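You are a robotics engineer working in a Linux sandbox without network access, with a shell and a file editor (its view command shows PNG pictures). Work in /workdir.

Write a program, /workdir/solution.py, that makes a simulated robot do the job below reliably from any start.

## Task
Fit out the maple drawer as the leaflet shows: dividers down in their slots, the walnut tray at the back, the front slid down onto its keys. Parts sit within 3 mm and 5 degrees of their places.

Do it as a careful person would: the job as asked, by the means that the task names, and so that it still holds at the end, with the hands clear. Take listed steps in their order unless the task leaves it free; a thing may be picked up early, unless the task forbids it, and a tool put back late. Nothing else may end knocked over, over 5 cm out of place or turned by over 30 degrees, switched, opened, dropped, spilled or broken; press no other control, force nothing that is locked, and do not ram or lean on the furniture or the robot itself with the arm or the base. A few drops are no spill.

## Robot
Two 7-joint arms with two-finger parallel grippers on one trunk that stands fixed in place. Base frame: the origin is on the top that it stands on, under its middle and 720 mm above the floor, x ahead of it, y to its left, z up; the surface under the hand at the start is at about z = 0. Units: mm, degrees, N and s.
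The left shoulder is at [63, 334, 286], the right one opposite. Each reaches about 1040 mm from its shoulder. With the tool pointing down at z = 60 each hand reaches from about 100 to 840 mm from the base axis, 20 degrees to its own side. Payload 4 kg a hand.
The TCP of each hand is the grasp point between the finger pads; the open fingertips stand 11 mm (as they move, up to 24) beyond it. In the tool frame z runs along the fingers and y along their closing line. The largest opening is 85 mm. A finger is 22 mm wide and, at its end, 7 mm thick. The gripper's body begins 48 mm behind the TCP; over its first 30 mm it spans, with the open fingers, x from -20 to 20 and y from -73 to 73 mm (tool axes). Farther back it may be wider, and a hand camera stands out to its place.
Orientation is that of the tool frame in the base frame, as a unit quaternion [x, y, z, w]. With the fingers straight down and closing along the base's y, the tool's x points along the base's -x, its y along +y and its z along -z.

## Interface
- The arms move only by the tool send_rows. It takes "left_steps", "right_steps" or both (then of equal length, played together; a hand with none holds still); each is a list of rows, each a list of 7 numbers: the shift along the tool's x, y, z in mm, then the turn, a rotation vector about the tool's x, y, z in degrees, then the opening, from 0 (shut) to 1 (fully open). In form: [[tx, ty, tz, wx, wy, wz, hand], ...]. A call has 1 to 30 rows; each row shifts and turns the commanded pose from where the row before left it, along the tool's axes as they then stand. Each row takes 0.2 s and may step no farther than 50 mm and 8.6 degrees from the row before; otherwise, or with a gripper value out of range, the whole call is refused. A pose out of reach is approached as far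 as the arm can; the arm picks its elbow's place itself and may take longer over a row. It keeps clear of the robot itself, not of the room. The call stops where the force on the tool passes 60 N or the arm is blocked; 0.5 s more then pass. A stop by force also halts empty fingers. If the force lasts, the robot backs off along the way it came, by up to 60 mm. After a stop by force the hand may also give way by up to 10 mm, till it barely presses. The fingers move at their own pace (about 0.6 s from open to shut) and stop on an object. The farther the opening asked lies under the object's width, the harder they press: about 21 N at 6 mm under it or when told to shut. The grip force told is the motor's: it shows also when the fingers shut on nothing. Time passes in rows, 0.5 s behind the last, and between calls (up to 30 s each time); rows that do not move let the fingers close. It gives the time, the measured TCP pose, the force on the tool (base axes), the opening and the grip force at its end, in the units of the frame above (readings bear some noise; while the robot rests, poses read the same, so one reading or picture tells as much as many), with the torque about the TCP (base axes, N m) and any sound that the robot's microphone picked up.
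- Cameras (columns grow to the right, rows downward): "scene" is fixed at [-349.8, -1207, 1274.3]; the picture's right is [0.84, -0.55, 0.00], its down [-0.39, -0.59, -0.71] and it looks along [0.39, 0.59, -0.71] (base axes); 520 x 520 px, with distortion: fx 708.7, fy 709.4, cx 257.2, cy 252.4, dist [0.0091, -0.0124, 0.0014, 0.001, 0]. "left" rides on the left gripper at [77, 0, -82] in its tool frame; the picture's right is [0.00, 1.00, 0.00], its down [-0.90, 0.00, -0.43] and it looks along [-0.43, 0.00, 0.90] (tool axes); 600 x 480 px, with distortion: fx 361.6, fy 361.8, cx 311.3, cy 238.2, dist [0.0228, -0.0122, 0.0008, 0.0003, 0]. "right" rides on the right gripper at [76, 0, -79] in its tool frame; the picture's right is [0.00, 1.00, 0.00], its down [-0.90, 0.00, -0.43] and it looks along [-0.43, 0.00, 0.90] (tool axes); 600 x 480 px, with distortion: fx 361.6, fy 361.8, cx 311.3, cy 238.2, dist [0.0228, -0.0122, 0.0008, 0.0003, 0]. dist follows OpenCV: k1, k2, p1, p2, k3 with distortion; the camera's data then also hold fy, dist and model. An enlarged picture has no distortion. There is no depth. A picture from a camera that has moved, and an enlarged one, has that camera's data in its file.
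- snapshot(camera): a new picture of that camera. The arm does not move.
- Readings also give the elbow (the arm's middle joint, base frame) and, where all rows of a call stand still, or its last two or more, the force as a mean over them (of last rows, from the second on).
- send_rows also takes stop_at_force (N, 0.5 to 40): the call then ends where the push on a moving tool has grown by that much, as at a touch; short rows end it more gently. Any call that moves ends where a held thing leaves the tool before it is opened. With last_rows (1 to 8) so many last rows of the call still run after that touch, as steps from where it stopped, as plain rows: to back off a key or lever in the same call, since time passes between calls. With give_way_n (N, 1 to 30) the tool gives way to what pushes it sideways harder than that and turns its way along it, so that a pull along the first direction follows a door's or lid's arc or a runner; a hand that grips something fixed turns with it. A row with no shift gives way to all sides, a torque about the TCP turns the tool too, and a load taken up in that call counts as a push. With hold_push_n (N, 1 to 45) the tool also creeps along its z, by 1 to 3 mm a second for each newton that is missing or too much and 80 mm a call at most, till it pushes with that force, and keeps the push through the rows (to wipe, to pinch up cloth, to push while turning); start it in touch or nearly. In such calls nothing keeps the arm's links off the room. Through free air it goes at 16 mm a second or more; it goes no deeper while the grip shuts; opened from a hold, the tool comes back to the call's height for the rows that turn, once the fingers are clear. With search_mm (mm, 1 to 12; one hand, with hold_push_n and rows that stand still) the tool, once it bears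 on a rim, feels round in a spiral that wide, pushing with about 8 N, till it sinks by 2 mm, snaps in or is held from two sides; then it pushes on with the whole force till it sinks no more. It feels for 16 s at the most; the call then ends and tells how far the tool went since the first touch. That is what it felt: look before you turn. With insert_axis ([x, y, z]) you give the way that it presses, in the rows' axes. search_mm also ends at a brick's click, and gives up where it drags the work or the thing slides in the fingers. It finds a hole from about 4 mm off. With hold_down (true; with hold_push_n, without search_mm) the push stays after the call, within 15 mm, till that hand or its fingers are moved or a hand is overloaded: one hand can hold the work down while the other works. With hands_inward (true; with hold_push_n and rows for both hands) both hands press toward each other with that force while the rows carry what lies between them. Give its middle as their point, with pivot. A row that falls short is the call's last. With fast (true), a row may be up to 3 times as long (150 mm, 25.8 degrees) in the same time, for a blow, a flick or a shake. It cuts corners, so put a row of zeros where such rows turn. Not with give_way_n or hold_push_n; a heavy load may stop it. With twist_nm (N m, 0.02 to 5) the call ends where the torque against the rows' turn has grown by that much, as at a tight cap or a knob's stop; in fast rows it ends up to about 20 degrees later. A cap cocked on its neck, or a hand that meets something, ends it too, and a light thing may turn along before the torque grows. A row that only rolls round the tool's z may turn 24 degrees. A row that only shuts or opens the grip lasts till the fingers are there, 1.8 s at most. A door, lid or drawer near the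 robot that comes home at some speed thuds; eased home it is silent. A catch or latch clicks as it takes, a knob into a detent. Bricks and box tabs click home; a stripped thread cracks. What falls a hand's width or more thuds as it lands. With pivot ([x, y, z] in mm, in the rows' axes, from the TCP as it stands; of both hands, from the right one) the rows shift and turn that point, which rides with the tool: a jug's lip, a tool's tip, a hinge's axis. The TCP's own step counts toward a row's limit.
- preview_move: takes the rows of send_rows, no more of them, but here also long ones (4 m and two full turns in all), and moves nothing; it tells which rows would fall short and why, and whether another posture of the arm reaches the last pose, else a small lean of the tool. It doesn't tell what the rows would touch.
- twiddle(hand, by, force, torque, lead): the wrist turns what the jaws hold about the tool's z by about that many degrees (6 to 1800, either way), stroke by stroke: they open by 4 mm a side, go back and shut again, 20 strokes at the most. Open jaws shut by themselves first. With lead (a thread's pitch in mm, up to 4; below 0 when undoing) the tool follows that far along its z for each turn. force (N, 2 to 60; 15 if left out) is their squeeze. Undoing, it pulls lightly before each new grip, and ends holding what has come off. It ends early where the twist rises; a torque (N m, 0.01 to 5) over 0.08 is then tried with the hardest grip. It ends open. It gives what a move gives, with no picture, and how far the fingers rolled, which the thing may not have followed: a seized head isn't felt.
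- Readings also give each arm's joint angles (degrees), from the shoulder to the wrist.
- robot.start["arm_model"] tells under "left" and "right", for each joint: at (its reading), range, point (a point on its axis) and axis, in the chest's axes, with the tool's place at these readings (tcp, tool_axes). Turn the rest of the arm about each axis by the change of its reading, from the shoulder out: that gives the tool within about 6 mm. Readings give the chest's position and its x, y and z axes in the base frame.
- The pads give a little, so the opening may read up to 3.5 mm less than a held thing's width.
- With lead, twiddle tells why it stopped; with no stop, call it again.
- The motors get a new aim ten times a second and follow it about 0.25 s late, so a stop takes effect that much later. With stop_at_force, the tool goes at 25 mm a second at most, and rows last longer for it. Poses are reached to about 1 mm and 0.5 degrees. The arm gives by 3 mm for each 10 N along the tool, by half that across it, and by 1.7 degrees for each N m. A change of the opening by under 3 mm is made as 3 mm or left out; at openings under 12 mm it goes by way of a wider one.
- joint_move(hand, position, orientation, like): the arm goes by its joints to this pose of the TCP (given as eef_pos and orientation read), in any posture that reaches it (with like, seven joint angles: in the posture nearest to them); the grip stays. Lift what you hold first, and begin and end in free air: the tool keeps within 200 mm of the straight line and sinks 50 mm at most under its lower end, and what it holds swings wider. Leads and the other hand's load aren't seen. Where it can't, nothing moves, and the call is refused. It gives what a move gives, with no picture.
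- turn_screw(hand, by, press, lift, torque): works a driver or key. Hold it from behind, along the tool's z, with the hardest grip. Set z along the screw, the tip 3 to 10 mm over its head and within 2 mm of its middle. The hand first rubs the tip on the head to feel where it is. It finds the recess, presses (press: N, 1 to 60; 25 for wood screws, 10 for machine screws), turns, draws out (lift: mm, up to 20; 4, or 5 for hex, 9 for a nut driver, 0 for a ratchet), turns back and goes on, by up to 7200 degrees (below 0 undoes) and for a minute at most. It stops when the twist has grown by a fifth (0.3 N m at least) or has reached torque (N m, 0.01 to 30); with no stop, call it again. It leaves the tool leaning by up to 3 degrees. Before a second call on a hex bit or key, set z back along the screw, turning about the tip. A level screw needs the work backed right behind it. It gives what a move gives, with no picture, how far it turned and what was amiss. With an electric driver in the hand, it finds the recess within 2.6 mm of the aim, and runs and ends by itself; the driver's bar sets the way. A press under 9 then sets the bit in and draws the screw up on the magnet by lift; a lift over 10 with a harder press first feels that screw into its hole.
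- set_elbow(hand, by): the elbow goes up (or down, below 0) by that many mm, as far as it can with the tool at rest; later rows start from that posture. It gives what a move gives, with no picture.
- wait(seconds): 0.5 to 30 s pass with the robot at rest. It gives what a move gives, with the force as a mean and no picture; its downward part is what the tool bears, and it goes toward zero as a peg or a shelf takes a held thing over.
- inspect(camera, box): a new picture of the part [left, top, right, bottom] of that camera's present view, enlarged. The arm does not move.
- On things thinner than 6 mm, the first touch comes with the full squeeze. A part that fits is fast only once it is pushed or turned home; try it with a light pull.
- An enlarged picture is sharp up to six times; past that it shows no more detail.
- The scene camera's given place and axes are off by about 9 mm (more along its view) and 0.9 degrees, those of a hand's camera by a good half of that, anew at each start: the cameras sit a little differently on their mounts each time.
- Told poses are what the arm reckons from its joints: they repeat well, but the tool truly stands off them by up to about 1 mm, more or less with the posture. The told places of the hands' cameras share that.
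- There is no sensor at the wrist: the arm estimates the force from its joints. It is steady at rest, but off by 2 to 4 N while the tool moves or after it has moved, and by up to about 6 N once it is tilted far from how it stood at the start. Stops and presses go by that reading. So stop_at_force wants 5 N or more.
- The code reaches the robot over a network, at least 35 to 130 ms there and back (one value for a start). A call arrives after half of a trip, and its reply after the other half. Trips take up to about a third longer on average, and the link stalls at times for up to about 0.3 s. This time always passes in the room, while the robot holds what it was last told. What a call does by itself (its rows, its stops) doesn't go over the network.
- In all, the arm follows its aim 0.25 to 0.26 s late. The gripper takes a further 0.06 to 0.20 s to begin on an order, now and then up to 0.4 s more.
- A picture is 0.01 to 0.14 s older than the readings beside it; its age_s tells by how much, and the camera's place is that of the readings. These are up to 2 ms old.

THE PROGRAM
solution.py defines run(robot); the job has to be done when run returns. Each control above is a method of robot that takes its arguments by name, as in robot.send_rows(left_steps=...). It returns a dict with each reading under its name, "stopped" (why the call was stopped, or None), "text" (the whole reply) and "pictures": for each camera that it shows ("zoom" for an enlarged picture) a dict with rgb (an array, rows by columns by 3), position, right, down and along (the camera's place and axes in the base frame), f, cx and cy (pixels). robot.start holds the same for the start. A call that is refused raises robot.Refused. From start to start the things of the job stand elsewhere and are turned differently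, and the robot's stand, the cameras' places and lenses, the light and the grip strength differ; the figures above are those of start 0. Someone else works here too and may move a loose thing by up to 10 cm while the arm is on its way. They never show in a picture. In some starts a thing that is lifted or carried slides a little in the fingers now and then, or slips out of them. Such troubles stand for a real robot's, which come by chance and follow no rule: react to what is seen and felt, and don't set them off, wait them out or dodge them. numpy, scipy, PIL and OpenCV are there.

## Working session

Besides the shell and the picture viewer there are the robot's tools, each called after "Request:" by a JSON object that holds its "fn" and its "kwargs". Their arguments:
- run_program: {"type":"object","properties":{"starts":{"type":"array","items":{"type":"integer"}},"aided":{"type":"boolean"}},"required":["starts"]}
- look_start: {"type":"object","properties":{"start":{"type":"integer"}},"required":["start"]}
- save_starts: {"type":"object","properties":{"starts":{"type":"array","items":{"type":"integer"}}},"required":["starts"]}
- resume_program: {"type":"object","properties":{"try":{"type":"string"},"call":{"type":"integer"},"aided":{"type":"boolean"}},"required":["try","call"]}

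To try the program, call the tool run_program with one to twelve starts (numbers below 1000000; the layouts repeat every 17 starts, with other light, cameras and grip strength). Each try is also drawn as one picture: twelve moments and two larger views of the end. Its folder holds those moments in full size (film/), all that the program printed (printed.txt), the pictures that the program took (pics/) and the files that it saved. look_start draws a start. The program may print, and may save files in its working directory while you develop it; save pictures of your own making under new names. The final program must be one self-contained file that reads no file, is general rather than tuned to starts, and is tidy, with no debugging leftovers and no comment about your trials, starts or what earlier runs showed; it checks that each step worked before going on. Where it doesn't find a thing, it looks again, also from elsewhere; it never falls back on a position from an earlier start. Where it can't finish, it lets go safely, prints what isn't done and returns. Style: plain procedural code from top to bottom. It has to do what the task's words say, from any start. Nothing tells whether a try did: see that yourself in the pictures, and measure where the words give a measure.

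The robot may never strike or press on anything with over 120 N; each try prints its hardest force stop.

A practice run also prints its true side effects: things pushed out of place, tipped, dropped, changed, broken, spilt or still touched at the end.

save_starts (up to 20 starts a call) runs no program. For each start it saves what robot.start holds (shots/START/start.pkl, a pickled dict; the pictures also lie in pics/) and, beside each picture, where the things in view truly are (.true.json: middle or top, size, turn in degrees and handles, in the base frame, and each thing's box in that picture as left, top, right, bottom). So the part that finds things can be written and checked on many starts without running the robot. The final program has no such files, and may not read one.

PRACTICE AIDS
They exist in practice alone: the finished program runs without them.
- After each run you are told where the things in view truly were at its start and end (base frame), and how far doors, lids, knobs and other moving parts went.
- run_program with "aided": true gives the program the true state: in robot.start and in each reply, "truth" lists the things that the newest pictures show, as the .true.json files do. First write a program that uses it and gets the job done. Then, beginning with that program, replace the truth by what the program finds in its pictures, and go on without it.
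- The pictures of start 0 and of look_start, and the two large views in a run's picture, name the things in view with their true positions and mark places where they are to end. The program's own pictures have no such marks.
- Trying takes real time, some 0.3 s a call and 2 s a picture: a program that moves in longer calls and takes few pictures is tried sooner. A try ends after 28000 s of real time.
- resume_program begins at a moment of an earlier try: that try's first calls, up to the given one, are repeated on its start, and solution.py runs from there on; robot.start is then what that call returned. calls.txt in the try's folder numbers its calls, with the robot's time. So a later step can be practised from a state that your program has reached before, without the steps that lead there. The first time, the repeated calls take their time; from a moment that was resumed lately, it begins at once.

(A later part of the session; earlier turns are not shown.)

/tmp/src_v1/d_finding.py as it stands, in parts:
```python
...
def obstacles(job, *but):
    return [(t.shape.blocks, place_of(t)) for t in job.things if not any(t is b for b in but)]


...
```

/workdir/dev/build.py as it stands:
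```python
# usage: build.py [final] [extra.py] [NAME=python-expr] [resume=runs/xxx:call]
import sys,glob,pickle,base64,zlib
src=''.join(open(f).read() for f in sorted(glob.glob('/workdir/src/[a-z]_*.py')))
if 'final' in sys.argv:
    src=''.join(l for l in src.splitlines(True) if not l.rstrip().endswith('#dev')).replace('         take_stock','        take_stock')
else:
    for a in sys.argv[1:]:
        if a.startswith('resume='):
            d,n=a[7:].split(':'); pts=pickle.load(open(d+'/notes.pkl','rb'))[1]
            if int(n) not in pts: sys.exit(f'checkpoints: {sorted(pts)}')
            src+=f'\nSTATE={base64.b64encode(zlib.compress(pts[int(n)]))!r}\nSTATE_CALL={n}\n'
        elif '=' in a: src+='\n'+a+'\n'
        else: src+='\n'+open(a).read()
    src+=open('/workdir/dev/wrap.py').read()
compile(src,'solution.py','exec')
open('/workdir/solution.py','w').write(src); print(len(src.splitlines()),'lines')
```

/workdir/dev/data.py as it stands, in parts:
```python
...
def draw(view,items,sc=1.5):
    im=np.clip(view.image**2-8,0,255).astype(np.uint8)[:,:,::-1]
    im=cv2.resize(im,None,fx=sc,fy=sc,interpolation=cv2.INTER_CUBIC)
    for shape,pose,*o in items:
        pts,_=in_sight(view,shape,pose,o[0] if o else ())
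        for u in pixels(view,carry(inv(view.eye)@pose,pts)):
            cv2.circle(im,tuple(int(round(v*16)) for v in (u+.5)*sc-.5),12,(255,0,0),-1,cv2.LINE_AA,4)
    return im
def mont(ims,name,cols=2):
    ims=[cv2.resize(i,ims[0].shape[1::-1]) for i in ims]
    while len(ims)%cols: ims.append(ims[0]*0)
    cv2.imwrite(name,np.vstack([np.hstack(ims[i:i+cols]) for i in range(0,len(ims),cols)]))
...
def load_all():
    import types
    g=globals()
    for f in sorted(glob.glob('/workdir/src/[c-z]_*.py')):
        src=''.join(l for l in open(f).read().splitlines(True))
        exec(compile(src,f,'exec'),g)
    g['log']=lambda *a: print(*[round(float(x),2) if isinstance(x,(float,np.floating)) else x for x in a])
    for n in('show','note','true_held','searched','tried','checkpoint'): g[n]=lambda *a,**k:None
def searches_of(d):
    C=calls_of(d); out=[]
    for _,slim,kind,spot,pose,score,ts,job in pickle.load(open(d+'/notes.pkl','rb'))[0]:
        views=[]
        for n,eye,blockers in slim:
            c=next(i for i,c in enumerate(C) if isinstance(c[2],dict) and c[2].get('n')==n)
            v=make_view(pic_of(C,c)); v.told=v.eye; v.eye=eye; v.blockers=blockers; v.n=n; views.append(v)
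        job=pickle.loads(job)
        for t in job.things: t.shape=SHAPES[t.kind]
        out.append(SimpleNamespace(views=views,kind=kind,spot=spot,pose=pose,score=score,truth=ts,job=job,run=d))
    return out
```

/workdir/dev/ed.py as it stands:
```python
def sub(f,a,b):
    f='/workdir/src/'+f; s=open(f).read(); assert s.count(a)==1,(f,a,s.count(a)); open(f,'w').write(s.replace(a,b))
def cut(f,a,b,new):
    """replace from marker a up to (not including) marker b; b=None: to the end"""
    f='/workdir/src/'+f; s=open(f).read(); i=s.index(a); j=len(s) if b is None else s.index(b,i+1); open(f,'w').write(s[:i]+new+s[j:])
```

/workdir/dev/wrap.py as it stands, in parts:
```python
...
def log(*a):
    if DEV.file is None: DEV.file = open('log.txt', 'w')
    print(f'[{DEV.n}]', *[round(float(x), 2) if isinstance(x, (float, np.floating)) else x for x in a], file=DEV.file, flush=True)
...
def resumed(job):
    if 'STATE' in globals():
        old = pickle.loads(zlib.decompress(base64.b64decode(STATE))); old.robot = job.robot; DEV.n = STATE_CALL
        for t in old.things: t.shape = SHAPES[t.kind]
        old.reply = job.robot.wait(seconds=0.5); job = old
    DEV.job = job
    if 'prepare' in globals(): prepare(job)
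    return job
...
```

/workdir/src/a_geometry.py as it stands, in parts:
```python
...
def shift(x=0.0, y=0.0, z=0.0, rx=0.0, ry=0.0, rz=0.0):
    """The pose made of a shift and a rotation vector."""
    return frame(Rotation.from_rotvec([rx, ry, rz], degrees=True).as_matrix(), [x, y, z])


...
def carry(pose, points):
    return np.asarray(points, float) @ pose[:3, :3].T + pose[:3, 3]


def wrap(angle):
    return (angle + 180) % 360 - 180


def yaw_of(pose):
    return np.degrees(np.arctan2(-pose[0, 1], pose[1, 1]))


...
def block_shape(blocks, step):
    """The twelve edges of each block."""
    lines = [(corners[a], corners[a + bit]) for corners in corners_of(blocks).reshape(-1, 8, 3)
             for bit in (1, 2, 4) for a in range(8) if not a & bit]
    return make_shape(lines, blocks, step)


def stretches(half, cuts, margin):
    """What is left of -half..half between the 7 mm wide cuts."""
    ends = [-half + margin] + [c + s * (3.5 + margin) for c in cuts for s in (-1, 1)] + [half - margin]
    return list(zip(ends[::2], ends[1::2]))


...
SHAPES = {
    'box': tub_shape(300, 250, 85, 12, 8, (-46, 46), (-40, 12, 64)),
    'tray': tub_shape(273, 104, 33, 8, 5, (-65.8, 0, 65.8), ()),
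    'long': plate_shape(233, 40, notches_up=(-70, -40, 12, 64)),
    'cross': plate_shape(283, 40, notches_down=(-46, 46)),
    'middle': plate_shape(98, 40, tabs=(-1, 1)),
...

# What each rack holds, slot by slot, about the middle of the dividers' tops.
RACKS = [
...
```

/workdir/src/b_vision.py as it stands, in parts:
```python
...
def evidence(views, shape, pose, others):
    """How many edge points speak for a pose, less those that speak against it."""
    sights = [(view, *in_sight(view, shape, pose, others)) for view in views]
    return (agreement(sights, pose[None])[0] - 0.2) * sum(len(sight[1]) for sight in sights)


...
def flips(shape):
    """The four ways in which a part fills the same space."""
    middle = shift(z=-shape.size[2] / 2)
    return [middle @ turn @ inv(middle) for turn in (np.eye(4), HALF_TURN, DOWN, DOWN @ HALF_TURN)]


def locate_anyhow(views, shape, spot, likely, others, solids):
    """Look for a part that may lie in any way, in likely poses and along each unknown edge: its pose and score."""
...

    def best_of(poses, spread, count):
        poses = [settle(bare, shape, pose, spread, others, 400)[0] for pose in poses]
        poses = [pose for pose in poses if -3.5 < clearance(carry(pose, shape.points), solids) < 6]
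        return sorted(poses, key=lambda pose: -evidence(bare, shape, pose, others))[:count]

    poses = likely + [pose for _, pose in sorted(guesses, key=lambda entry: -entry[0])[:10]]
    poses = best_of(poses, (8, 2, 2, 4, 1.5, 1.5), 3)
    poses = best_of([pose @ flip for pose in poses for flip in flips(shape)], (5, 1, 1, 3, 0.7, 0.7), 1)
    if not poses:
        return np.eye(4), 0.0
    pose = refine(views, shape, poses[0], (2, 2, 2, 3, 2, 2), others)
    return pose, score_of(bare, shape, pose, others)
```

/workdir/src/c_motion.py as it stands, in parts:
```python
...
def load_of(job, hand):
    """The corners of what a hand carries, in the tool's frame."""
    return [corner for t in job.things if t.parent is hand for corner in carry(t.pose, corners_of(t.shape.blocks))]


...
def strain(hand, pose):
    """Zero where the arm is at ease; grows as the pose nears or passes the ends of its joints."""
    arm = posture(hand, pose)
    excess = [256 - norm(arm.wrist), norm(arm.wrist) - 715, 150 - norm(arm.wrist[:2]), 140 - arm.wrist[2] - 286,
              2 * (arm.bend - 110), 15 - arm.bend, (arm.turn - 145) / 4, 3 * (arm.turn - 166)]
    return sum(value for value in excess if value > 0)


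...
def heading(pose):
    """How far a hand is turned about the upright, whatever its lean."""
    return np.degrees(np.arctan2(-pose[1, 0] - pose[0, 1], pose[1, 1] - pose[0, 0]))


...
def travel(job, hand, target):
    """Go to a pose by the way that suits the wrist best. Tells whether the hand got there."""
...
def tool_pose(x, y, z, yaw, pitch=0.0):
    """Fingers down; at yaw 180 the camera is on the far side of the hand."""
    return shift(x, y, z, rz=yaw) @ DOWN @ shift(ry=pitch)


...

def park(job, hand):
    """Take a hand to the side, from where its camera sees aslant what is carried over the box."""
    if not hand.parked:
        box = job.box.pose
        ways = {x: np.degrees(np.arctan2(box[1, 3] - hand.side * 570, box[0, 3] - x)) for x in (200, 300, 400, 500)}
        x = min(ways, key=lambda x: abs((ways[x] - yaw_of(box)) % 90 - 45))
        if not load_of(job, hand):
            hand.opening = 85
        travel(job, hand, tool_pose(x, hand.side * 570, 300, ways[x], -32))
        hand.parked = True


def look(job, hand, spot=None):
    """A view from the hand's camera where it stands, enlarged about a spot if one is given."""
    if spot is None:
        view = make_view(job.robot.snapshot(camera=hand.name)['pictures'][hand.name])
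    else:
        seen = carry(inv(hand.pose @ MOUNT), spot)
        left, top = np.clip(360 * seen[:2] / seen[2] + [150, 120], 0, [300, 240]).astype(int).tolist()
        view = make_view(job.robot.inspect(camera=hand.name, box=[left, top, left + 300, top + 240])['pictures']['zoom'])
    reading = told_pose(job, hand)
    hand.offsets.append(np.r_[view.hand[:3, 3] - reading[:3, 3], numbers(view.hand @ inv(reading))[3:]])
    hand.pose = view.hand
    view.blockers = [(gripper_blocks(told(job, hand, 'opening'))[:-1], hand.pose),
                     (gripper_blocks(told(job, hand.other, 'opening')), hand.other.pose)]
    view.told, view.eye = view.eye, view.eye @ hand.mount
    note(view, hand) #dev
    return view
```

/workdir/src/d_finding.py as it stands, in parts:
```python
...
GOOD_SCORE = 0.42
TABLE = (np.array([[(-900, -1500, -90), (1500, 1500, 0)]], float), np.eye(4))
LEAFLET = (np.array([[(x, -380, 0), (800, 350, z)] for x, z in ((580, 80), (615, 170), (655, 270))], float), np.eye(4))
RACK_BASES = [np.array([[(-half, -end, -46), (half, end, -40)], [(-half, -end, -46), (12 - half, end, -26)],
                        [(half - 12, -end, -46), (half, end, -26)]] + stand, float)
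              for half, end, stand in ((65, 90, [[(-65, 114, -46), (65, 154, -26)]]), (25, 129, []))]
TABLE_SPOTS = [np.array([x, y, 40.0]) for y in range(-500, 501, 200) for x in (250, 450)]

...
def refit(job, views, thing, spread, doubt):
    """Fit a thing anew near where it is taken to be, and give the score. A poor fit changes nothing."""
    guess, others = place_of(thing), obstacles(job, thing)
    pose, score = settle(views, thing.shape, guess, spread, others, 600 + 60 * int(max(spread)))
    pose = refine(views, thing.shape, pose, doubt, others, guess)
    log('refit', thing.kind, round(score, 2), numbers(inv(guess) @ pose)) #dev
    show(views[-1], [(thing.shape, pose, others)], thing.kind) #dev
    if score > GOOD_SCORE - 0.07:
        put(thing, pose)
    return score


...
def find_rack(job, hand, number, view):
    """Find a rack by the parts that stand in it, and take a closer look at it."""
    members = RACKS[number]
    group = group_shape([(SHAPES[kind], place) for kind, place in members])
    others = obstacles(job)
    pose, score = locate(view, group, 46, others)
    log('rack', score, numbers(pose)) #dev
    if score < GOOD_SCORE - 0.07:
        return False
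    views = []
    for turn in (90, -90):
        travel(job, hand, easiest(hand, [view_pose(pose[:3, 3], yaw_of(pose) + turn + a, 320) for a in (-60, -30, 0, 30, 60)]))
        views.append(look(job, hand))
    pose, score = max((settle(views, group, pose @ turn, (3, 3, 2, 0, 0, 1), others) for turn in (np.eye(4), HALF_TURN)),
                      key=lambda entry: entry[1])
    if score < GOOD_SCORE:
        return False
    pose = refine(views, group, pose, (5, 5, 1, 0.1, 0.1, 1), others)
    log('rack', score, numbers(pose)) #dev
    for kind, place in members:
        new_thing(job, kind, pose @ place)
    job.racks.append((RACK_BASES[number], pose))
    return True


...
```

Request:
{"fn": "resume_program", "kwargs": {"try": "runs/014_start4", "call": 309}}

```text
start 4: the program ran to its end; ended at 727 s after 21 calls; force stops 0; side effects: none; picture: runs/015_start4/film.png
truly, at the start (base frame, mm): maple drawer box middle [384.0, -44.0, 43.0], turned 2.0 degrees; long divider middle [355.0, 150.0, 26.0], turned 0.0 degrees; long divider middle [355.0, 240.0, 26.0], turned 0.0 degrees; cross divider middle [355.0, 195.0, 26.0], turned 0.0 degrees; cross divider middle [355.0, 285.0, 26.0], turned 0.0 degrees; side divider middle [240.0, -415.0, 26.0], turned -90.0 degrees; side divider middle [326.0, -415.0, 26.0], turned -90.0 degrees; middle divider middle [283.0, -415.0, 26.0], turned -90.0 degrees; walnut top tray middle [329.0, -248.0, 17.0], turned 0.0 degrees; walnut slat middle [369.0, -415.0, 20.0], turned -90.0 degrees; walnut slat middle [412.0, -415.0, 20.0], turned -90.0 degrees; walnut slat middle [455.0, -415.0, 20.0], turned -90.0 degrees; sage drawer front middle [362.0, 460.0, 53.0], turned 11.0 degrees; drawer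 leaflet middle [665.0, -7.0, 133.0], turned -88.0 degrees
truly, at the end (base frame, mm): maple drawer box middle [384.0, -45.0, 43.0], turned 2.0 degrees; long divider middle [338.0, -44.0, 28.0], turned 92.0 degrees; long divider middle [429.0, -40.0, 28.0], turned 92.0 degrees; cross divider middle [383.0, -30.0, 28.0], turned 2.0 degrees; side divider middle [478.0, -78.0, 28.0], turned 2.0 degrees; side divider middle [293.0, -86.0, 28.0], turned -178.0 degrees; middle divider middle [386.0, -112.0, 28.0], turned 2.0 degrees; walnut top tray middle [380.0, 18.0, 65.0], turned 2.0 degrees; walnut slat middle [314.0, 15.0, 67.0], turned -88.0 degrees; walnut slat middle [380.0, 18.0, 67.0], turned -88.0 degrees; walnut slat middle [446.0, 21.0, 67.0], turned -88.0 degrees; sage drawer front middle [362.0, 460.0, 53.0], turned 11.0 degrees
```

```bash
cd /workdir; cat > /tmp/t12.py <<'E'
exec(open('dev/data.py').read()); load_all()
s=searches_of('runs/015_start4')[0]
ims=[]
for k in (0,1,3,4,6,7):
    v=s.views[k]; b,p=s.job.racks[0 if k<3 else 1]
    im=draw(v,[(block_shape(b,4),p)],2); ims.append(im[50:650,150:1050])
mont(ims,'/tmp/m.jpg',2)
E
python3 /tmp/t12.py
```

```text
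(no output)
```

View /tmp/m.jpg

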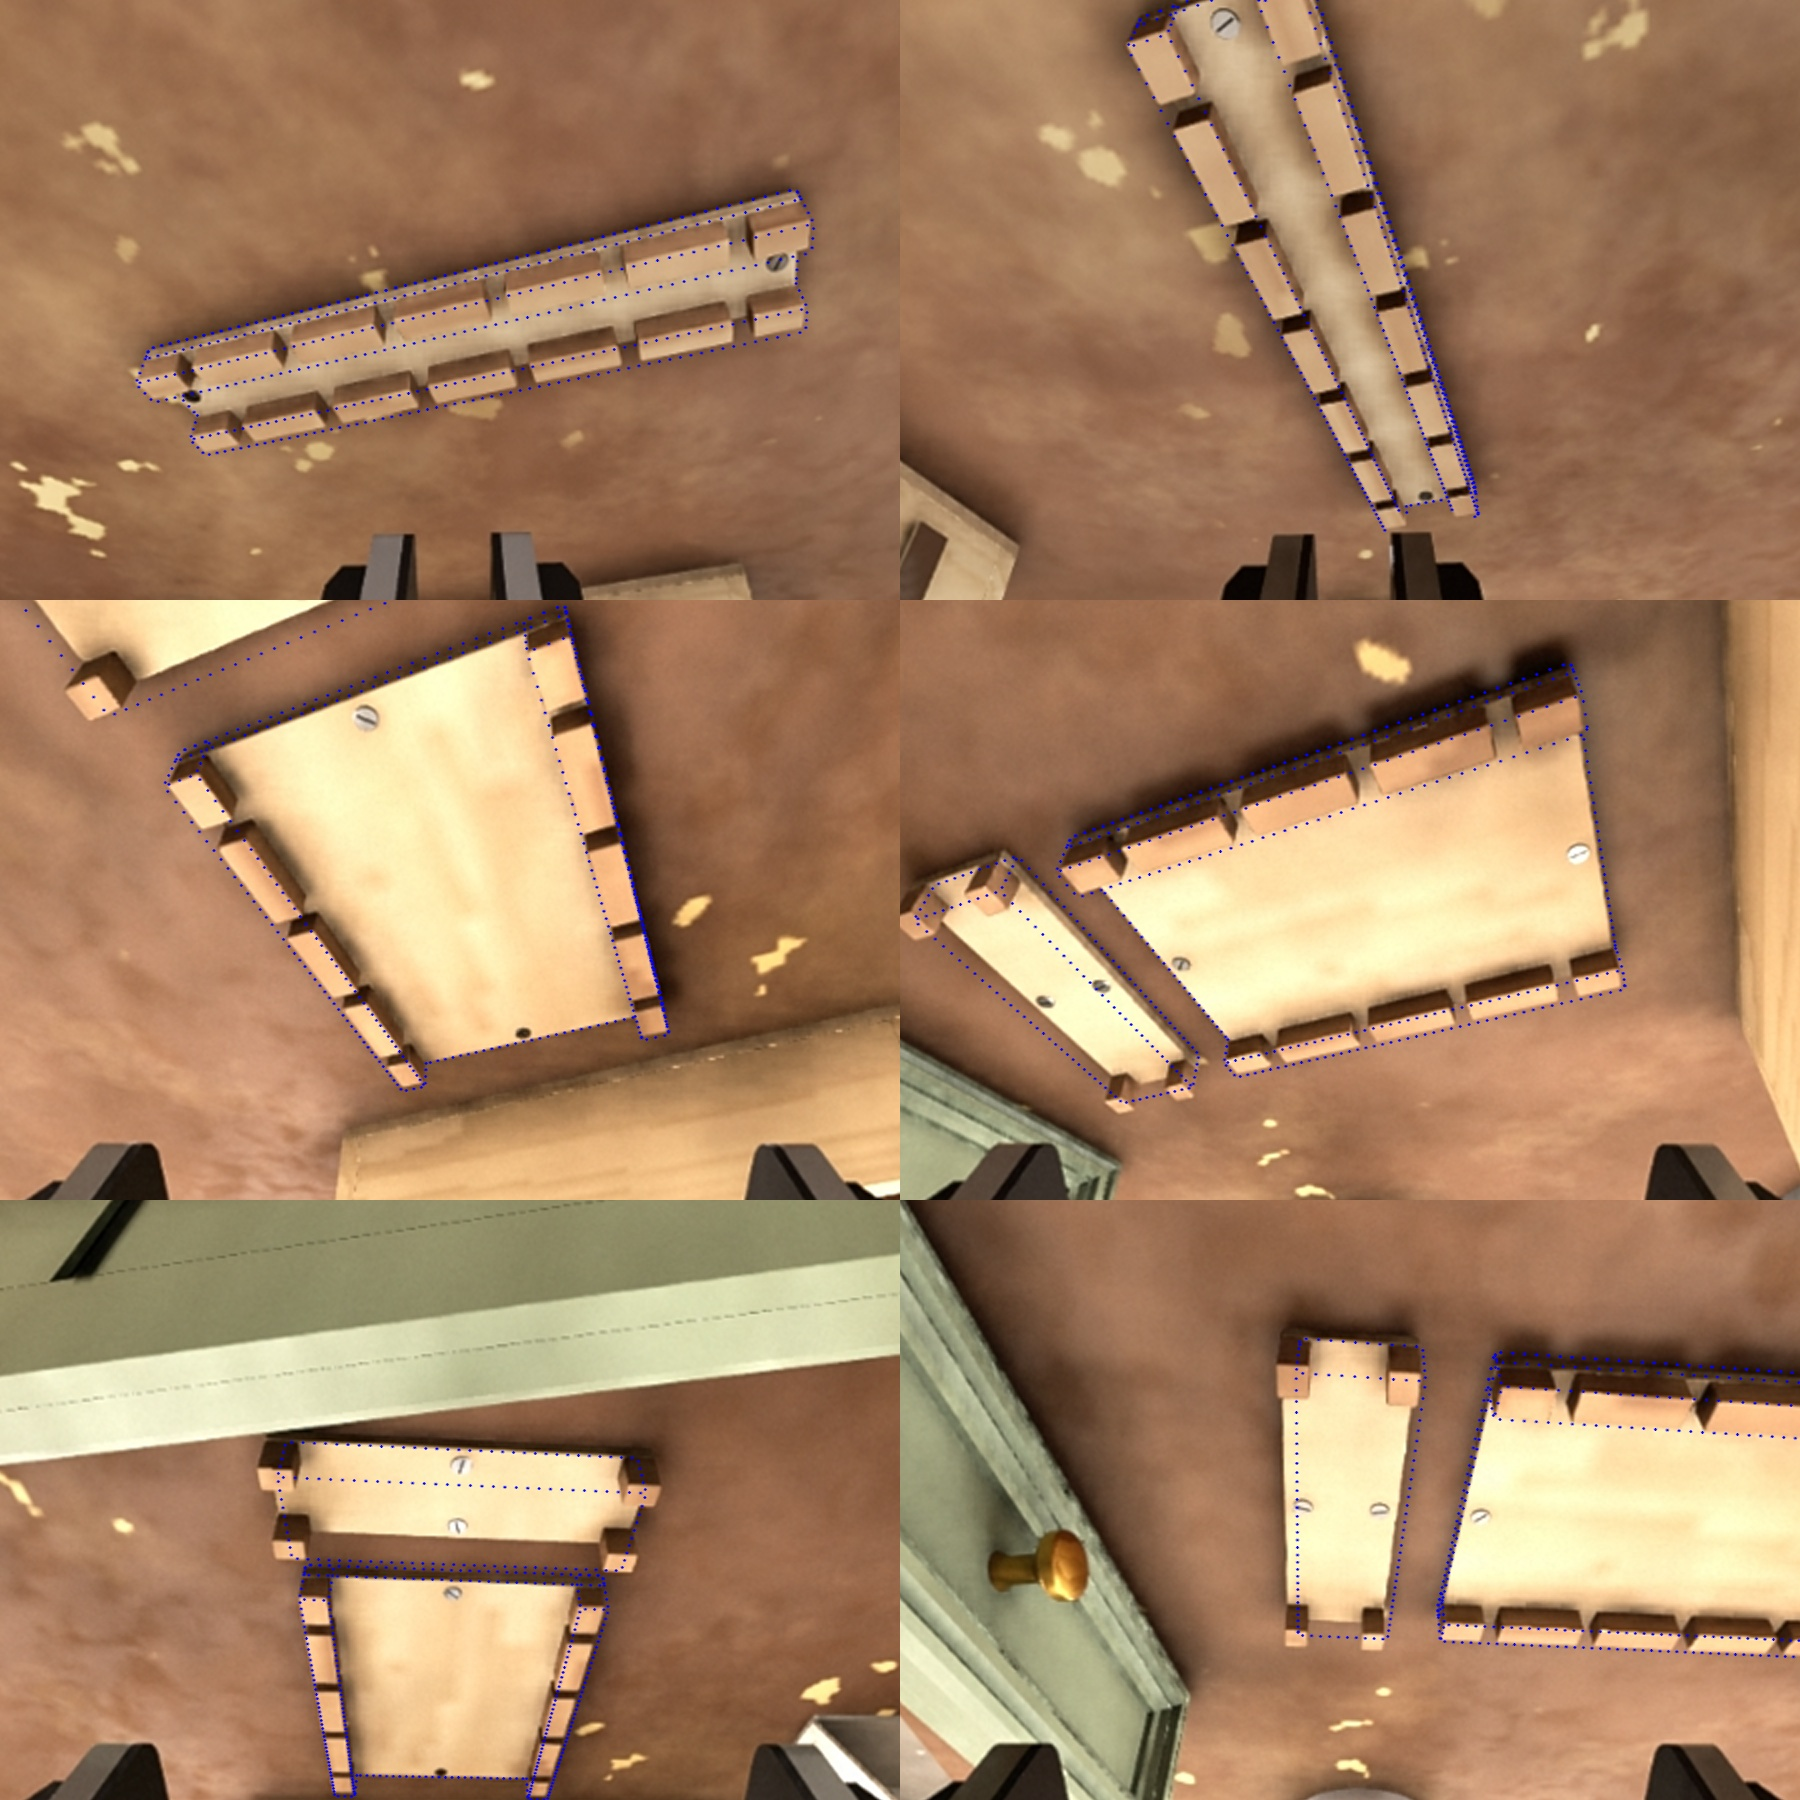

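```bash
cd /workdir; python3 - <<'E'
exec(open('dev/ed.py').read())
cut('d_finding.py','RACK_BASES =','TABLE_SPOTS','')
cut('a_geometry.py','# What each rack holds',None,'''

def rack(kinds, pitch, half_width, half_length, more=()):
    """What a rack holds and the blocks that it fills, about the middle of the dividers' tops."""
    slots = pitch * (np.arange(len(kinds)) - (len(kinds) - 1) / 2)
    rails = [((x, a, -40), (x + 12, b, -26)) for x in (-half_width, half_width - 12)
             for a, b in stretches(half_length, slots, 0)]
    base = ((-half_width, -half_length, -46), (half_width, half_length, -40))
    return SimpleNamespace(members=[(kind, shift(0, y, SHAPES[kind].size[2] - 40)) for kind, y in zip(kinds, slots)],
                           blocks=np.array([base, *rails, *more], float))


STAND = [((-68, 117, -46), (68, 158, -40))] + [((x, y, -40), (x + 12, y + 9, -24)) for x in (-68, 56) for y in (117, 149)]
RACKS = [rack(['long', 'cross'] * 2, 45, 65, 90, STAND), rack(['side', 'middle', 'side'] + ['slat'] * 3, 43, 25, 129)]
''')
s=open('src/a_geometry.py').read().replace('}\n\n\n\ndef rack','}\n\n\ndef rack'); open('src/a_geometry.py','w').write(s)
sub('d_finding.py','members = RACKS[number]\n','members = RACKS[number].members\n')
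sub('d_finding.py','RACK_BASES[number]','RACKS[number].blocks')
sub('b_vision.py','''    poses = best_of([pose @ flip for pose in poses for flip in flips(shape)], (5, 1, 1, 3, 0.7, 0.7), 1)
''','''    poses = best_of([pose @ flip for pose in poses for flip in flips(shape)], (5, 4, 2, 20, 0.7, 0.7), 2)
    poses = best_of([pose @ flip for pose in poses for flip in flips(shape)], (3, 1, 1, 3, 0.5, 0.5), 1)
''')
s=open('dev/data.py').read().replace("        out.append(SimpleNamespace(views","        job.racks=[(RACKS[k].blocks,p) for k,(b,p) in zip((1,0),job.racks)]\n        out.append(SimpleNamespace(views"); open('dev/data.py','w').write(s)
s=open('dev/wrap.py').read().replace("        old.reply = job","        old.racks = [(RACKS[k].blocks, p) for k, (b, p) in zip((1, 0), old.racks)]\n        old.reply = job"); open('dev/wrap.py','w').write(s)
E
cat > dev/evalsearch.py <<'E'
# usage: evalsearch.py runs/... : reruns the general finder on all searches of these runs
exec(open('/workdir/dev/data.py').read()); load_all()
from multiprocessing import Pool
def mid(kind,P):
    b=SHAPES[kind].blocks.reshape(-1,3); return carry(P,(b.min(0)+b.max(0))/2)
def one(d):
    out=[]
    for k,s in enumerate(searches_of(d)[:int(sys.argv[1])]):
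        if not s.truth: continue
        t=time.time(); o=obstacles(s.job)
        P,sc=locate_anyhow(s.views,SHAPES[s.kind],s.spot,[],o+s.job.racks,o+s.job.racks+[TABLE])
        T=min(s.truth,key=lambda T:norm(mid(s.kind,P)-T['centre'])); tilt=np.degrees(np.arccos(np.clip(P[2,2],-1,1)))
        ok=norm(mid(s.kind,P)-T['centre'])<3.5
        out.append(f"{d[5:]} {k} {s.kind} true {T['centre']} {T['tilt']} off {norm(np.array(T['centre'][:2])-s.spot[:2]):.0f} found {mid(s.kind,P).round()} {tilt:.0f} score {sc:.2f} ev {evidence(s.views,SHAPES[s.kind],P,o):.0f} {'OK' if ok else 'WRONG'} {time.time()-t:.0f}s")
    return out
if __name__=='__main__':
    cv2.setNumThreads(1)
    with Pool(2) as p:
        for o in p.imap(one,sys.argv[2:]): print('\n'.join(o),flush=True)
E
OMP_NUM_THREADS=1 python3 dev/evalsearch.py 6 runs/013_start4 runs/014_start22 runs/014_start4
```

```text
013_start4 0 tray true [329.0, -248.0, 17.0] 0 off 1 found [ 328. -248.   16.] 0 score 0.62 ev 559 OK 6s
013_start4 1 front true [362.0, 460.0, 53.0] 0 off 242 found [375. 337.  39.] 63 score 0.15 ev 11 WRONG 8s
013_start4 2 front true [362.0, 460.0, 53.0] 0 off 487 found [601.  26.  53.] 164 score 0.31 ev 118 WRONG 11s
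013_start4 3 front true [362.0, 460.0, 53.0] 0 off 183 found [364. 461.  53.] 1 score 0.54 ev 191 OK 8s
013_start4 4 front true [362.0, 460.0, 53.0] 0 off 13 found [363. 461.  54.] 0 score 0.56 ev 333 OK 6s
014_start22 0 tray true [353.0, -285.0, 17.0] 0 off 1 found [ 352. -285.   16.] 0 score 0.64 ev 582 OK 7s
014_start22 1 front true [355.0, 363.0, 59.0] 0 off 13 found [355. 362.  59.] 0 score 0.58 ev 328 OK 8s
014_start22 2 front true [356.0, 364.0, 59.0] 0 off 6 found [355. 363.  59.] 0 score 0.57 ev 351 OK 8s
014_start22 3 front true [356.0, 364.0, 59.0] 0 off 2 found [355. 363.  59.] 0 score 0.56 ev 346 OK 8s
014_start22 4 front true [356.0, 364.0, 59.0] 0 off 1 found [355. 363.  59.] 0 score 0.58 ev 362 OK 7s
014_start22 5 front true [356.0, 364.0, 59.0] 0 off 1 found [355. 363.  60.] 0 score 0.56 ev 350 OK 8s
014_start4 0 tray true [329.0, -248.0, 17.0] 0 off 1 found [ 328. -248.   16.] 0 score 0.62 ev 557 OK 6s
014_start4 1 front true [362.0, 460.0, 53.0] 0 off 12 found [363. 461.  52.] 0 score 0.55 ev 329 OK 7s
```

```bash
cd /workdir; python3 - <<'E'
exec(open('dev/ed.py').read())
cut('c_motion.py','def park(','def look(','''def park(job, hand):
    """Take a hand to the side, from where its camera sees aslant what is carried over the box."""
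    if not hand.parked:
        box, y = job.box.pose, hand.side * 570
        poses = [tool_pose(x, y, 290, np.degrees(np.arctan2(box[1, 3] - y, box[0, 3] - x)), -32) for x in range(200, 501, 50)]
        if not load_of(job, hand):
            hand.opening = 85
        travel(job, hand, min(poses, key=lambda pose: abs((heading(pose) - yaw_of(box)) % 90 - 45) + 3 * strain(hand, pose)))
        hand.parked = True


''')
sub('d_finding.py','''        if score > GOOD_SCORE - 0.07:
            thing.pose = pose''','''        if score > GOOD_SCORE - 0.04:
            thing.pose = pose''')
E
python3 dev/build.py; cat > dev/brief.sh <<'E'
#!/bin/bash
# one line per step, plus whatever is unusual
for d in "$@"; do echo "## $d"; python3 - "$d" <<'P'
import sys,re
out=''
for l in open(sys.argv[1]+'/log.txt'):
    l=re.sub(r'\s+',' ',l.strip()); w=l.split(' ')
    if len(w)<2: continue
    if w[1]=='=====': out+='\n'+w[0]+w[2]+':'
    elif w[1]=='LOWERED': out+=' L'+str(round(float(re.findall(r'-?\d+\.?\d*',l.split('[')[2])[2])))
    elif w[1]=='grip': out+=' '+w[3][0]+('' if w[4]=='fit' else '(UNFIT)')
    elif w[1]=='TRUESLIP': out+=' '+' '.join(w[1:])
    elif w[1] in('DROPPED','BOX','room','hold','REFUSED','SOUND','END'): out+=' <'+l[:70]+'>'
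    elif w[1]=='LIES': out+=' <'+l+'>' if out or 'WRONG' in l else ''
    elif w[1]=='SEARCH': out+=f' S{w[3]}' if out else ''
    elif w[1]=='STOP' and 'changed by as' not in l: out+=' <'+l[:110]+'>'
    elif 'Error' in w[0]: out+=' <'+l[:90]+'>'
print(out.strip()[:2600].replace('\n',' | '))
P
done
E
chmod +x dev/brief.sh
```

```text
1394 lines
```

Request:
{"fn": "run_program", "kwargs": {"starts": [0,1,2,3,5,6], "aided": true}}

```text
start 0: the program ran to its end; ended at 1023 s after 464 calls; force stops 0; side effects: drawer slat1 is still touched; picture: runs/016_start0/film.png
truly, at the start (base frame, mm): maple drawer box middle [384.0, -163.0, 43.0], turned 172.0 degrees; long divider middle [355.0, 50.0, 26.0], turned 0.0 degrees; long divider middle [355.0, 140.0, 26.0], turned 0.0 degrees; cross divider middle [355.0, 95.0, 26.0], turned 0.0 degrees; cross divider middle [355.0, 185.0, 26.0], turned 0.0 degrees; side divider middle [240.0, -515.0, 26.0], turned -90.0 degrees; side divider middle [326.0, -515.0, 26.0], turned -90.0 degrees; middle divider middle [283.0, -515.0, 26.0], turned -90.0 degrees; walnut top tray middle [303.0, -389.0, 17.0], turned 4.0 degrees; walnut slat middle [369.0, -515.0, 20.0], turned -90.0 degrees; walnut slat middle [412.0, -515.0, 20.0], turned -90.0 degrees; walnut slat middle [455.0, -515.0, 20.0], turned -90.0 degrees; sage drawer front middle [355.0, 264.0, 59.0], turned -180.0 degrees; drawer leaflet middle [674.0, -150.0, 133.0], turned -90.0 degrees
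truly, at the end (base frame, mm): maple drawer box middle [388.0, -164.0, 43.0], turned 172.0 degrees; long divider middle [434.0, -173.0, 28.0], turned -98.0 degrees; long divider middle [342.0, -160.0, 28.0], turned -98.0 degrees; cross divider middle [386.0, -179.0, 28.0], turned -8.0 degrees; side divider middle [485.0, -140.0, 28.0], turned -8.0 degrees; side divider middle [303.0, -114.0, 28.0], turned 171.0 degrees; middle divider middle [398.0, -97.0, 28.0], turned 172.0 degrees; walnut top tray middle [381.0, -221.0, 65.0], turned 172.0 degrees; walnut slat middle [316.0, -212.0, 67.0], turned -98.0 degrees; walnut slat middle [452.0, -556.0, 271.0], turned 99.0 degrees; walnut slat middle [455.0, -515.0, 20.0], turned -90.0 degrees; sage drawer front middle [355.0, 264.0, 59.0], turned -180.0 degrees
Not done: a slat part does not go into its place

start 1: the program ran to its end; ended at 873 s after 389 calls; force stops 0; side effects: none; picture: runs/016_start1/film.png
truly, at the start (base frame, mm): maple drawer box middle [375.0, -153.0, 43.0], turned -87.0 degrees; long divider middle [305.0, 50.0, 26.0], turned 0.0 degrees; long divider middle [305.0, 140.0, 26.0], turned 0.0 degrees; cross divider middle [305.0, 95.0, 26.0], turned 0.0 degrees; cross divider middle [305.0, 185.0, 26.0], turned 0.0 degrees; side divider middle [190.0, -515.0, 26.0], turned -90.0 degrees; side divider middle [276.0, -515.0, 26.0], turned -90.0 degrees; middle divider middle [233.0, -515.0, 26.0], turned -90.0 degrees; walnut top tray middle [328.0, -388.0, 17.0], turned 1.0 degrees; walnut slat middle [319.0, -515.0, 20.0], turned -90.0 degrees; walnut slat middle [362.0, -515.0, 20.0], turned -90.0 degrees; walnut slat middle [405.0, -515.0, 20.0], turned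 -90.0 degrees; sage drawer front middle [305.0, 263.0, 59.0], turned 180.0 degrees; drawer leaflet middle [624.0, -150.0, 133.0], turned -90.0 degrees
truly, at the end (base frame, mm): maple drawer box middle [377.0, -156.0, 43.0], turned -88.0 degrees; long divider middle [378.0, -110.0, 28.0], turned 2.0 degrees; long divider middle [381.0, -202.0, 28.0], turned 2.0 degrees; cross divider middle [444.0, -154.0, 28.0], turned 92.0 degrees; cross divider middle [392.0, -156.0, 28.0], turned -88.0 degrees; side divider middle [337.0, -65.0, 28.0], turned 92.0 degrees; side divider middle [343.0, -250.0, 28.0], turned -88.0 degrees; middle divider middle [310.0, -159.0, 28.0], turned -88.0 degrees; walnut top tray middle [439.0, -155.0, 65.0], turned -88.0 degrees; walnut slat middle [442.0, -221.0, 67.0], turned -178.0 degrees; walnut slat middle [440.0, -155.0, 67.0], turned -178.0 degrees; walnut slat middle [437.0, -89.0, 67.0], turned -178.0 degrees; sage drawer front middle [235.0, -161.0, 53.0], turned -88.0 degrees

start 2: the program ran to its end; ended at 803 s after 369 calls; force stops 0; side effects: none; picture: runs/016_start2/film.png
truly, at the start (base frame, mm): maple drawer box middle [348.0, -35.0, 43.0], turned -95.0 degrees; long divider middle [355.0, 150.0, 26.0], turned 0.0 degrees; long divider middle [355.0, 240.0, 26.0], turned 0.0 degrees; cross divider middle [355.0, 195.0, 26.0], turned 0.0 degrees; cross divider middle [355.0, 285.0, 26.0], turned 0.0 degrees; side divider middle [240.0, -415.0, 26.0], turned -90.0 degrees; side divider middle [326.0, -415.0, 26.0], turned -90.0 degrees; middle divider middle [283.0, -415.0, 26.0], turned -90.0 degrees; walnut top tray middle [320.0, -279.0, 17.0], turned 0.0 degrees; walnut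 slat middle [369.0, -415.0, 20.0], turned -90.0 degrees; walnut slat middle [412.0, -415.0, 20.0], turned -90.0 degrees; walnut slat middle [455.0, -415.0, 20.0], turned -90.0 degrees; sage drawer front middle [421.0, 451.0, 53.0], turned 1.0 degrees; drawer leaflet middle [641.0, -26.0, 133.0], turned -99.0 degrees
truly, at the end (base frame, mm): maple drawer box middle [342.0, -46.0, 43.0], turned -95.0 degrees; long divider middle [349.0, 0.0, 28.0], turned -5.0 degrees; long divider middle [341.0, -92.0, 28.0], turned -5.0 degrees; cross divider middle [357.0, -47.0, 28.0], turned -95.0 degrees; side divider middle [314.0, 50.0, 28.0], turned 85.0 degrees; side divider middle [297.0, -135.0, 28.0], turned -95.0 degrees; middle divider middle [276.0, -40.0, 28.0], turned 85.0 degrees; walnut top tray middle [404.0, -50.0, 65.0], turned -95.0 degrees; walnut slat middle [399.0, -116.0, 67.0], turned 175.0 degrees; walnut slat middle [405.0, -50.0, 67.0], turned 175.0 degrees; walnut slat middle [410.0, 16.0, 67.0], turned 175.0 degrees; sage drawer front middle [200.0, -33.0, 53.0], turned -95.0 degrees

start 3: the program ran to its end; ended at 809 s after 353 calls; force stops 0; side effects: none; picture: runs/016_start3/film.png
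truly, at the start (base frame, mm): maple drawer box middle [396.0, -41.0, 43.0], turned -94.0 degrees; long divider middle [355.0, 150.0, 26.0], turned 0.0 degrees; long divider middle [355.0, 240.0, 26.0], turned 0.0 degrees; cross divider middle [355.0, 195.0, 26.0], turned 0.0 degrees; cross divider middle [355.0, 285.0, 26.0], turned 0.0 degrees; side divider middle [240.0, -415.0, 26.0], turned -90.0 degrees; side divider middle [326.0, -415.0, 26.0], turned -90.0 degrees; middle divider middle [283.0, -415.0, 26.0], turned -90.0 degrees; walnut top tray middle [374.0, -291.0, 17.0], turned -2.0 degrees; walnut slat middle [369.0, -415.0, 20.0], turned -90.0 degrees; walnut slat middle [412.0, -415.0, 20.0], turned -90.0 degrees; walnut slat middle [455.0, -415.0, 20.0], turned -90.0 degrees; sage drawer front middle [389.0, 447.0, 53.0], turned -165.0 degrees; drawer leaflet middle [661.0, -96.0, 133.0], turned -87.0 degrees
truly, at the end (base frame, mm): maple drawer box middle [392.0, -46.0, 43.0], turned -95.0 degrees; long divider middle [399.0, 0.0, 28.0], turned -5.0 degrees; long divider middle [392.0, -91.0, 28.0], turned -5.0 degrees; cross divider middle [407.0, -47.0, 28.0], turned -95.0 degrees; side divider middle [363.0, 50.0, 28.0], turned 85.0 degrees; side divider middle [348.0, -134.0, 28.0], turned -95.0 degrees; middle divider middle [325.0, -40.0, 28.0], turned 86.0 degrees; walnut top tray middle [455.0, -50.0, 65.0], turned -95.0 degrees; walnut slat middle [450.0, -115.0, 67.0], turned 175.0 degrees; walnut slat middle [455.0, -49.0, 67.0], turned 175.0 degrees; walnut slat middle [461.0, 16.0, 67.0], turned 176.0 degrees; sage drawer front middle [251.0, -34.0, 53.0], turned -95.0 degrees

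start 5: the program ran to its end; ended at 704 s after 320 calls; force stops 0; side effects: none; picture: runs/016_start5/film.png
truly, at the start (base frame, mm): maple drawer box middle [270.0, -52.0, 43.0], turned 180.0 degrees; long divider middle [355.0, 150.0, 26.0], turned 0.0 degrees; long divider middle [355.0, 240.0, 26.0], turned 0.0 degrees; cross divider middle [355.0, 195.0, 26.0], turned 0.0 degrees; cross divider middle [355.0, 285.0, 26.0], turned 0.0 degrees; side divider middle [240.0, -415.0, 26.0], turned -90.0 degrees; side divider middle [326.0, -415.0, 26.0], turned -90.0 degrees; middle divider middle [283.0, -415.0, 26.0], turned -90.0 degrees; walnut top tray middle [353.0, -285.0, 17.0], turned -2.0 degrees; walnut slat middle [369.0, -415.0, 20.0], turned -90.0 degrees; walnut slat middle [412.0, -415.0, 20.0], turned -90.0 degrees; walnut slat middle [455.0, -415.0, 20.0], turned -90.0 degrees; sage drawer front middle [355.0, 363.0, 59.0], turned 180.0 degrees; drawer leaflet middle [636.0, -103.0, 133.0], turned -94.0 degrees
truly, at the end (base frame, mm): maple drawer box middle [269.0, -53.0, 43.0], turned 180.0 degrees; long divider middle [315.0, -57.0, 28.0], turned -90.0 degrees; long divider middle [223.0, -56.0, 28.0], turned -90.0 degrees; cross divider middle [269.0, -68.0, 28.0], turned 0.0 degrees; side divider middle [362.0, -17.0, 28.0], turned 0.0 degrees; side divider middle [177.0, -16.0, 28.0], turned 179.0 degrees; middle divider middle [269.0, 13.0, 28.0], turned 0.0 degrees; walnut top tray middle [270.0, -116.0, 65.0], turned 180.0 degrees; walnut slat middle [203.0, -116.0, 67.0], turned -90.0 degrees; walnut slat middle [270.0, -116.0, 67.0], turned -91.0 degrees; walnut slat middle [336.0, -116.0,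 67.0], turned -91.0 degrees; sage drawer front middle [269.0, 89.0, 53.0], turned 180.0 degrees

start 6: the program ran to its end; ended at 1044 s after 467 calls; force stops 0; side effects: drawer front is still touched; picture: runs/016_start6/film.png
truly, at the start (base frame, mm): maple drawer box middle [375.0, -82.0, 43.0], turned -175.0 degrees; long divider middle [355.0, 100.0, 26.0], turned 0.0 degrees; long divider middle [355.0, 190.0, 26.0], turned 0.0 degrees; cross divider middle [355.0, 145.0, 26.0], turned 0.0 degrees; cross divider middle [355.0, 235.0, 26.0], turned 0.0 degrees; side divider middle [240.0, -465.0, 26.0], turned -90.0 degrees; side divider middle [326.0, -465.0, 26.0], turned -90.0 degrees; middle divider middle [283.0, -465.0, 26.0], turned -90.0 degrees; walnut top tray middle [331.0, -324.0, 17.0], turned 8.0 degrees; walnut slat middle [369.0, -465.0, 20.0], turned -90.0 degrees; walnut slat middle [412.0, -465.0, 20.0], turned -90.0 degrees; walnut slat middle [455.0, -465.0, 20.0], turned -90.0 degrees; sage drawer front middle [349.0, 375.0, 53.0], turned 6.0 degrees; drawer leaflet middle [662.0, -143.0, 133.0], turned -88.0 degrees
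truly, at the end (base frame, mm): maple drawer box middle [376.0, -83.0, 43.0], turned -175.0 degrees; long divider middle [422.0, -82.0, 28.0], turned -85.0 degrees; long divider middle [331.0, -91.0, 28.0], turned -85.0 degrees; cross divider middle [378.0, -99.0, 28.0], turned 5.0 degrees; side divider middle [464.0, -38.0, 28.0], turned 5.0 degrees; side divider middle [281.0, -56.0, 28.0], turned -175.0 degrees; middle divider middle [370.0, -17.0, 28.0], turned -174.0 degrees; walnut top tray middle [383.0, -147.0, 65.0], turned 5.0 degrees; walnut slat middle [317.0, -153.0, 67.0], turned -85.0 degrees; walnut slat middle [384.0, -147.0, 67.0], turned -85.0 degrees; walnut slat middle [449.0, -141.0, 67.0], turned -85.0 degrees; sage drawer front middle [507.0, 544.0, 245.0], turned -101.0 degrees
Not done: a front part does not go into its place
```

```bash
cd /workdir; dev/brief.sh runs/016_*
```

```text
## runs/016_start0
<[28] STOP ["right hand out of reach, approached as far as the arm can: row 10 (row 10: the arm would meet the > S0.63 <[31] LIES [303.0, -389.0, 17.0] 4.0 tilt 0 found [ 303. -388. 16.] tilt 0 OK> S0.57 <[56] LIES [355.0, 264.0, 59.0] -180.0 tilt 0 found [355. 263. 59.] tilt 0 OK> | [56]long: l L0 | [77]long: l L0 | [98]cross: l TRUESLIP [ 0.1 -0.8 -4.1] tilt 0 L0 | [120]cross: l L0 | [142]middle: r TRUESLIP [-3. 0.6 2.1] tilt 0 L0 | [166]side: r L8 L7 L7 S0.61 <[200] LIES [483.0, -140.0, 38.0] -8.0 tilt 12 found [ 483. -139. 37.] tilt 12 OK> r L4 L4 L4 | [224]side: r L1 | [248]tray: r L0 | [271]slat: r L0 | [291]slat: r TRUESLIP [ 0.9 0.2 11.8] tilt 15 L5 L2 S0.58 <[320] LIES [379.0, -225.0, 81.0] -98.0 tilt 18 found [ 379. -225. 80.] tilt 18 OK> r TRUESLIP [ 0.9 0.6 13. ] tilt 15 L1 S0.63 <[352] LIES [381.0, -222.0, 81.0] 82.0 tilt 15 found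 [ 381. -222. 81.] tilt 165 OK> r(UNFIT) <[358] hold out 0.86 [ 368.69 13.94 220.02 0.34 -122.23 -121.93]> <[360] REFUSED joint_move it found no way there; nothing moved> l <[371] hold out 0.8 [ 368.69 13.94 220.02 0.34 -122.23 -121.93]> <[373] REFUSED joint_move it found no way there; nothing moved> l <[384] hold out 0.8 [ 368.69 13.94 220.02 0.34 -122.23 -121.93]> <[386] REFUSED joint_move it found no way there; nothing moved> l(UNFIT) <[399] hold out -12.38 [373.78 -9.97 229.07 48.54 10.92 15.14]> r <[414] STOP ['right hand out of reach, approached as far as the arm can: row 29 (row 29: joint 5, 7 at its end > TRUESLIP [-0.2 0.6 -1.7] tilt 167 <[417] STOP ['right hand out of reach, approached as far as the arm can: row 1 (row 1: joint 5, 7 at its end (1> <[418] STOP ['right hand out of reach, approached as far as the arm can: row 1 (row 1: joint 5, 7 at its end (1> TRUESLIP [ 0.6 0.5 -0. ] tilt 167 <[420] STOP ['right hand out of reach, approached as far as the arm can: row 1 (row 1: joint 5, 7 at its end (1> L89 <[421] STOP ['right hand out of reach, approached as far as the arm can: row 1 (row 1: joint 5, 7 at its end (1> L88 <[422] STOP ['right hand out of reach, approached as far as the arm can: row 1 (row 1: joint 5, 7 at its end (1> L88 <[423] STOP ['right hand out of reach, approached as far as the arm can: row 1 (row 1: joint 5, 7 at its end (1> <[424] STOP ['right hand out of reach, approached as far as the arm can: row 3 (row 3: joint 5, 7 at its end (1> TRUESLIP [-0.3 0.7 0.7] tilt 167 <[427] STOP ['right hand out of reach, approached as far as the arm can: row 1 (row 1: joint 5, 7 at its end (1> <[428] STOP ['right hand out of reach, approached as far as the arm can: row 1 (row 1: joint 5, 7 at its end (1> TRUESLIP [-0.5
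## runs/016_start1
<[57] STOP ["left hand out of reach, approached as far as the arm can: row 10 (row 10: the arm would meet the r> S0.6 <[62] LIES [305.0, 263.0, 59.0] 180.0 tilt 0 found [305. 264. 59.] tilt 0 OK> | [62]long: l L1 | [83]long: l L0 | [104]cross: l TRUESLIP [-3.2 -0.8 -0.2] tilt 0 L58 L57 L57 TRUESLIP [-3.2 -0.9 -0.1] tilt 7 L58 L33 L33 TRUESLIP [-2.9 -0.4 -2.3] tilt 11 L1 | [152]cross: l L0 | [176]middle: r L0 | [204]side: r L0 | [232]side: r L1 | [254]tray: r S0.57 <[270] LIES [271.0, -370.0, 17.0] 2.0 tilt 0 found [ 272. -370. 16.] tilt 0 OK> r L19 L18 L18 TRUESLIP [ 2.9 -0.2 1.6] tilt 8 L0 | [301]slat: r L0 | [321]slat: r L-1 | [341]slat: r L-1 | [361]front: r L15 <[389] END 1243 s real>
## runs/016_start2
[56]long: <[56] room 6.55 [ -6. -10.39 0. ] 0.0> l L0 | [87]long: l L0 | [108]cross: l L1 | [130]cross: l L0 | [152]middle: r L0 | [178]side: r L1 | [201]side: r L1 | [223]tray: r TRUESLIP [3.6 0.2 2. ] tilt 1 L18 L17 L17 TRUESLIP [3.6 0.8 1.8] tilt 8 TRUESLIP [3.3 0.7 0.9] tilt 0 L0 | [254]slat: r L0 | [275]slat: r L0 | [295]slat: r L0 | [315]front: l L15 l L15 <[367] STOP ["left hand out of reach, approached as far as the arm can: row 23 (row 23: the arm would meet the > <[369] END 1172 s real>
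## runs/016_start3
<[3] STOP ['right hand out of reach, approached as far as the arm can: row 24 (row 24: joint 1, 6 at its end (1> S0.7 <[28] LIES [374.0, -291.0, 17.0] -2.0 tilt 0 found [ 374. -289. 15.] tilt 0 OK> S0.62 <[39] LIES [374.0, -291.0, 17.0] -2.0 tilt 0 found [ 374. -290. 15.] tilt 0 OK> S0.59 <[69] LIES [389.0, 447.0, 53.0] -165.0 tilt 0 found [389. 447. 54.] tilt 0 OK> | [69]long: <[69] room 3.8 [-4. -6.93 0. ] 0.0> l L1 | [100]long: l TRUESLIP [-0.6 1. -4. ] tilt 0 L0 | [121]cross: l L0 | [143]cross: l L0 | [165]middle: r L0 | [193]side: r L1 | [218]side: r TRUESLIP [ 0.5 0.6 -9.9] tilt 1 L1 | [242]tray: r L0 | [262]slat: r L0 | [283]slat: r L0 | [303]slat: r L-1 | [323]front: l L14 <[353] END 1115 s real>
## runs/016_start5
[55]long: l L0 | [78]long: l L0 | [99]cross: l L0 | [121]cross: l L0 | [143]middle: r L0 | [167]side: r L0 | [189]side: r L1 | [213]tray: r L0 | [234]slat: r L0 | [254]slat: r L0 | [274]slat: r L0 | [294]front: l L15 <[320] END 991 s real>
## runs/016_start6
[58]long: l L0 | [79]long: l L0 | [100]cross: l L0 | [122]cross: l L0 | [146]middle: r L2 | [169]side: r L0 | [193]side: r L0 | [217]tray: r L-1 | [237]slat: r L0 | [257]slat: r L0 | [277]slat: r L0 | [297]front: l(UNFIT) <[307] hold out 0.82 [ 364.02 -52.13 221.64 -6.59 -121.76 125.59]> r(UNFIT) <[320] hold out 1.17 [ 364.02 -52.13 221.64 -6.59 -121.76 125.59]> r(UNFIT) <[333] hold out -9.19 [372.7 26.54 265.22 -30.56 0.67 -8.87]> l TRUESLIP [ 0.4 -0.8 -1.8] tilt 179 TRUESLIP [ 1. -1.2 0.2] tilt 179 L70 L70 L70 TRUESLIP [ 0.9 -1.5 0.9] tilt 180 TRUESLIP [ 1.8 -0.7 1. ] tilt 180 L70 L70 L69 TRUESLIP [ 2.4 -1. 2. ] tilt 180 TRUESLIP [ 2.4 -0.9 1.5] tilt 180 L70 L70 L69 TRUESLIP [ 2.7 -0.6 2.2] tilt 180 TRUESLIP [ 1. -1. 0.4] tilt 180 L70 L70 L70 TRUESLIP [ 1.9 -1. 1.2] tilt 180 TRUESLIP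 [ 1. -0.6 1.2] tilt 180 L70 L70 L70 TRUESLIP [ 1.9 -0.4 2.4] tilt 180 TRUESLIP [ 1.9 -0.9 0.4] tilt 180 L71 L71 L70 TRUESLIP [ 1.7 -1.2 1.4] tilt 180 TRUESLIP [ 1.9 -0.7 0.6] tilt 180 L70 L70 L70 TRUESLIP [ 1.9 -1.3 1.5] tilt 179 TRUESLIP [ 2. -0.9 0.2] tilt 180 L71 L71 L70 TRUESLIP [ 2.4 -1.3 0.8] tilt 180 TRUESLIP [ 2.5 -1.2 0.8] tilt 180 L70 L70 L69 TRUESLIP [ 2.9 -0.4 2. ] tilt 180 TRUESLIP [ 2.4 -0.4 1.3] tilt 179 L70 L69 L69 TRUESLIP [ 3.1 -0.6 2. ] tilt 180 TRUESLIP [ 0.6 -0.1 0.7] tilt 180 L70 L70 L70 TRUESLIP [ 1.6 -0.2 0.9] tilt 179 TRUESLIP [ 1.6 -0.9 1.4] tilt 180 L70 L70 L70 <RuntimeError: a front part does not go into its place> <[467] END 1642 s real>
```

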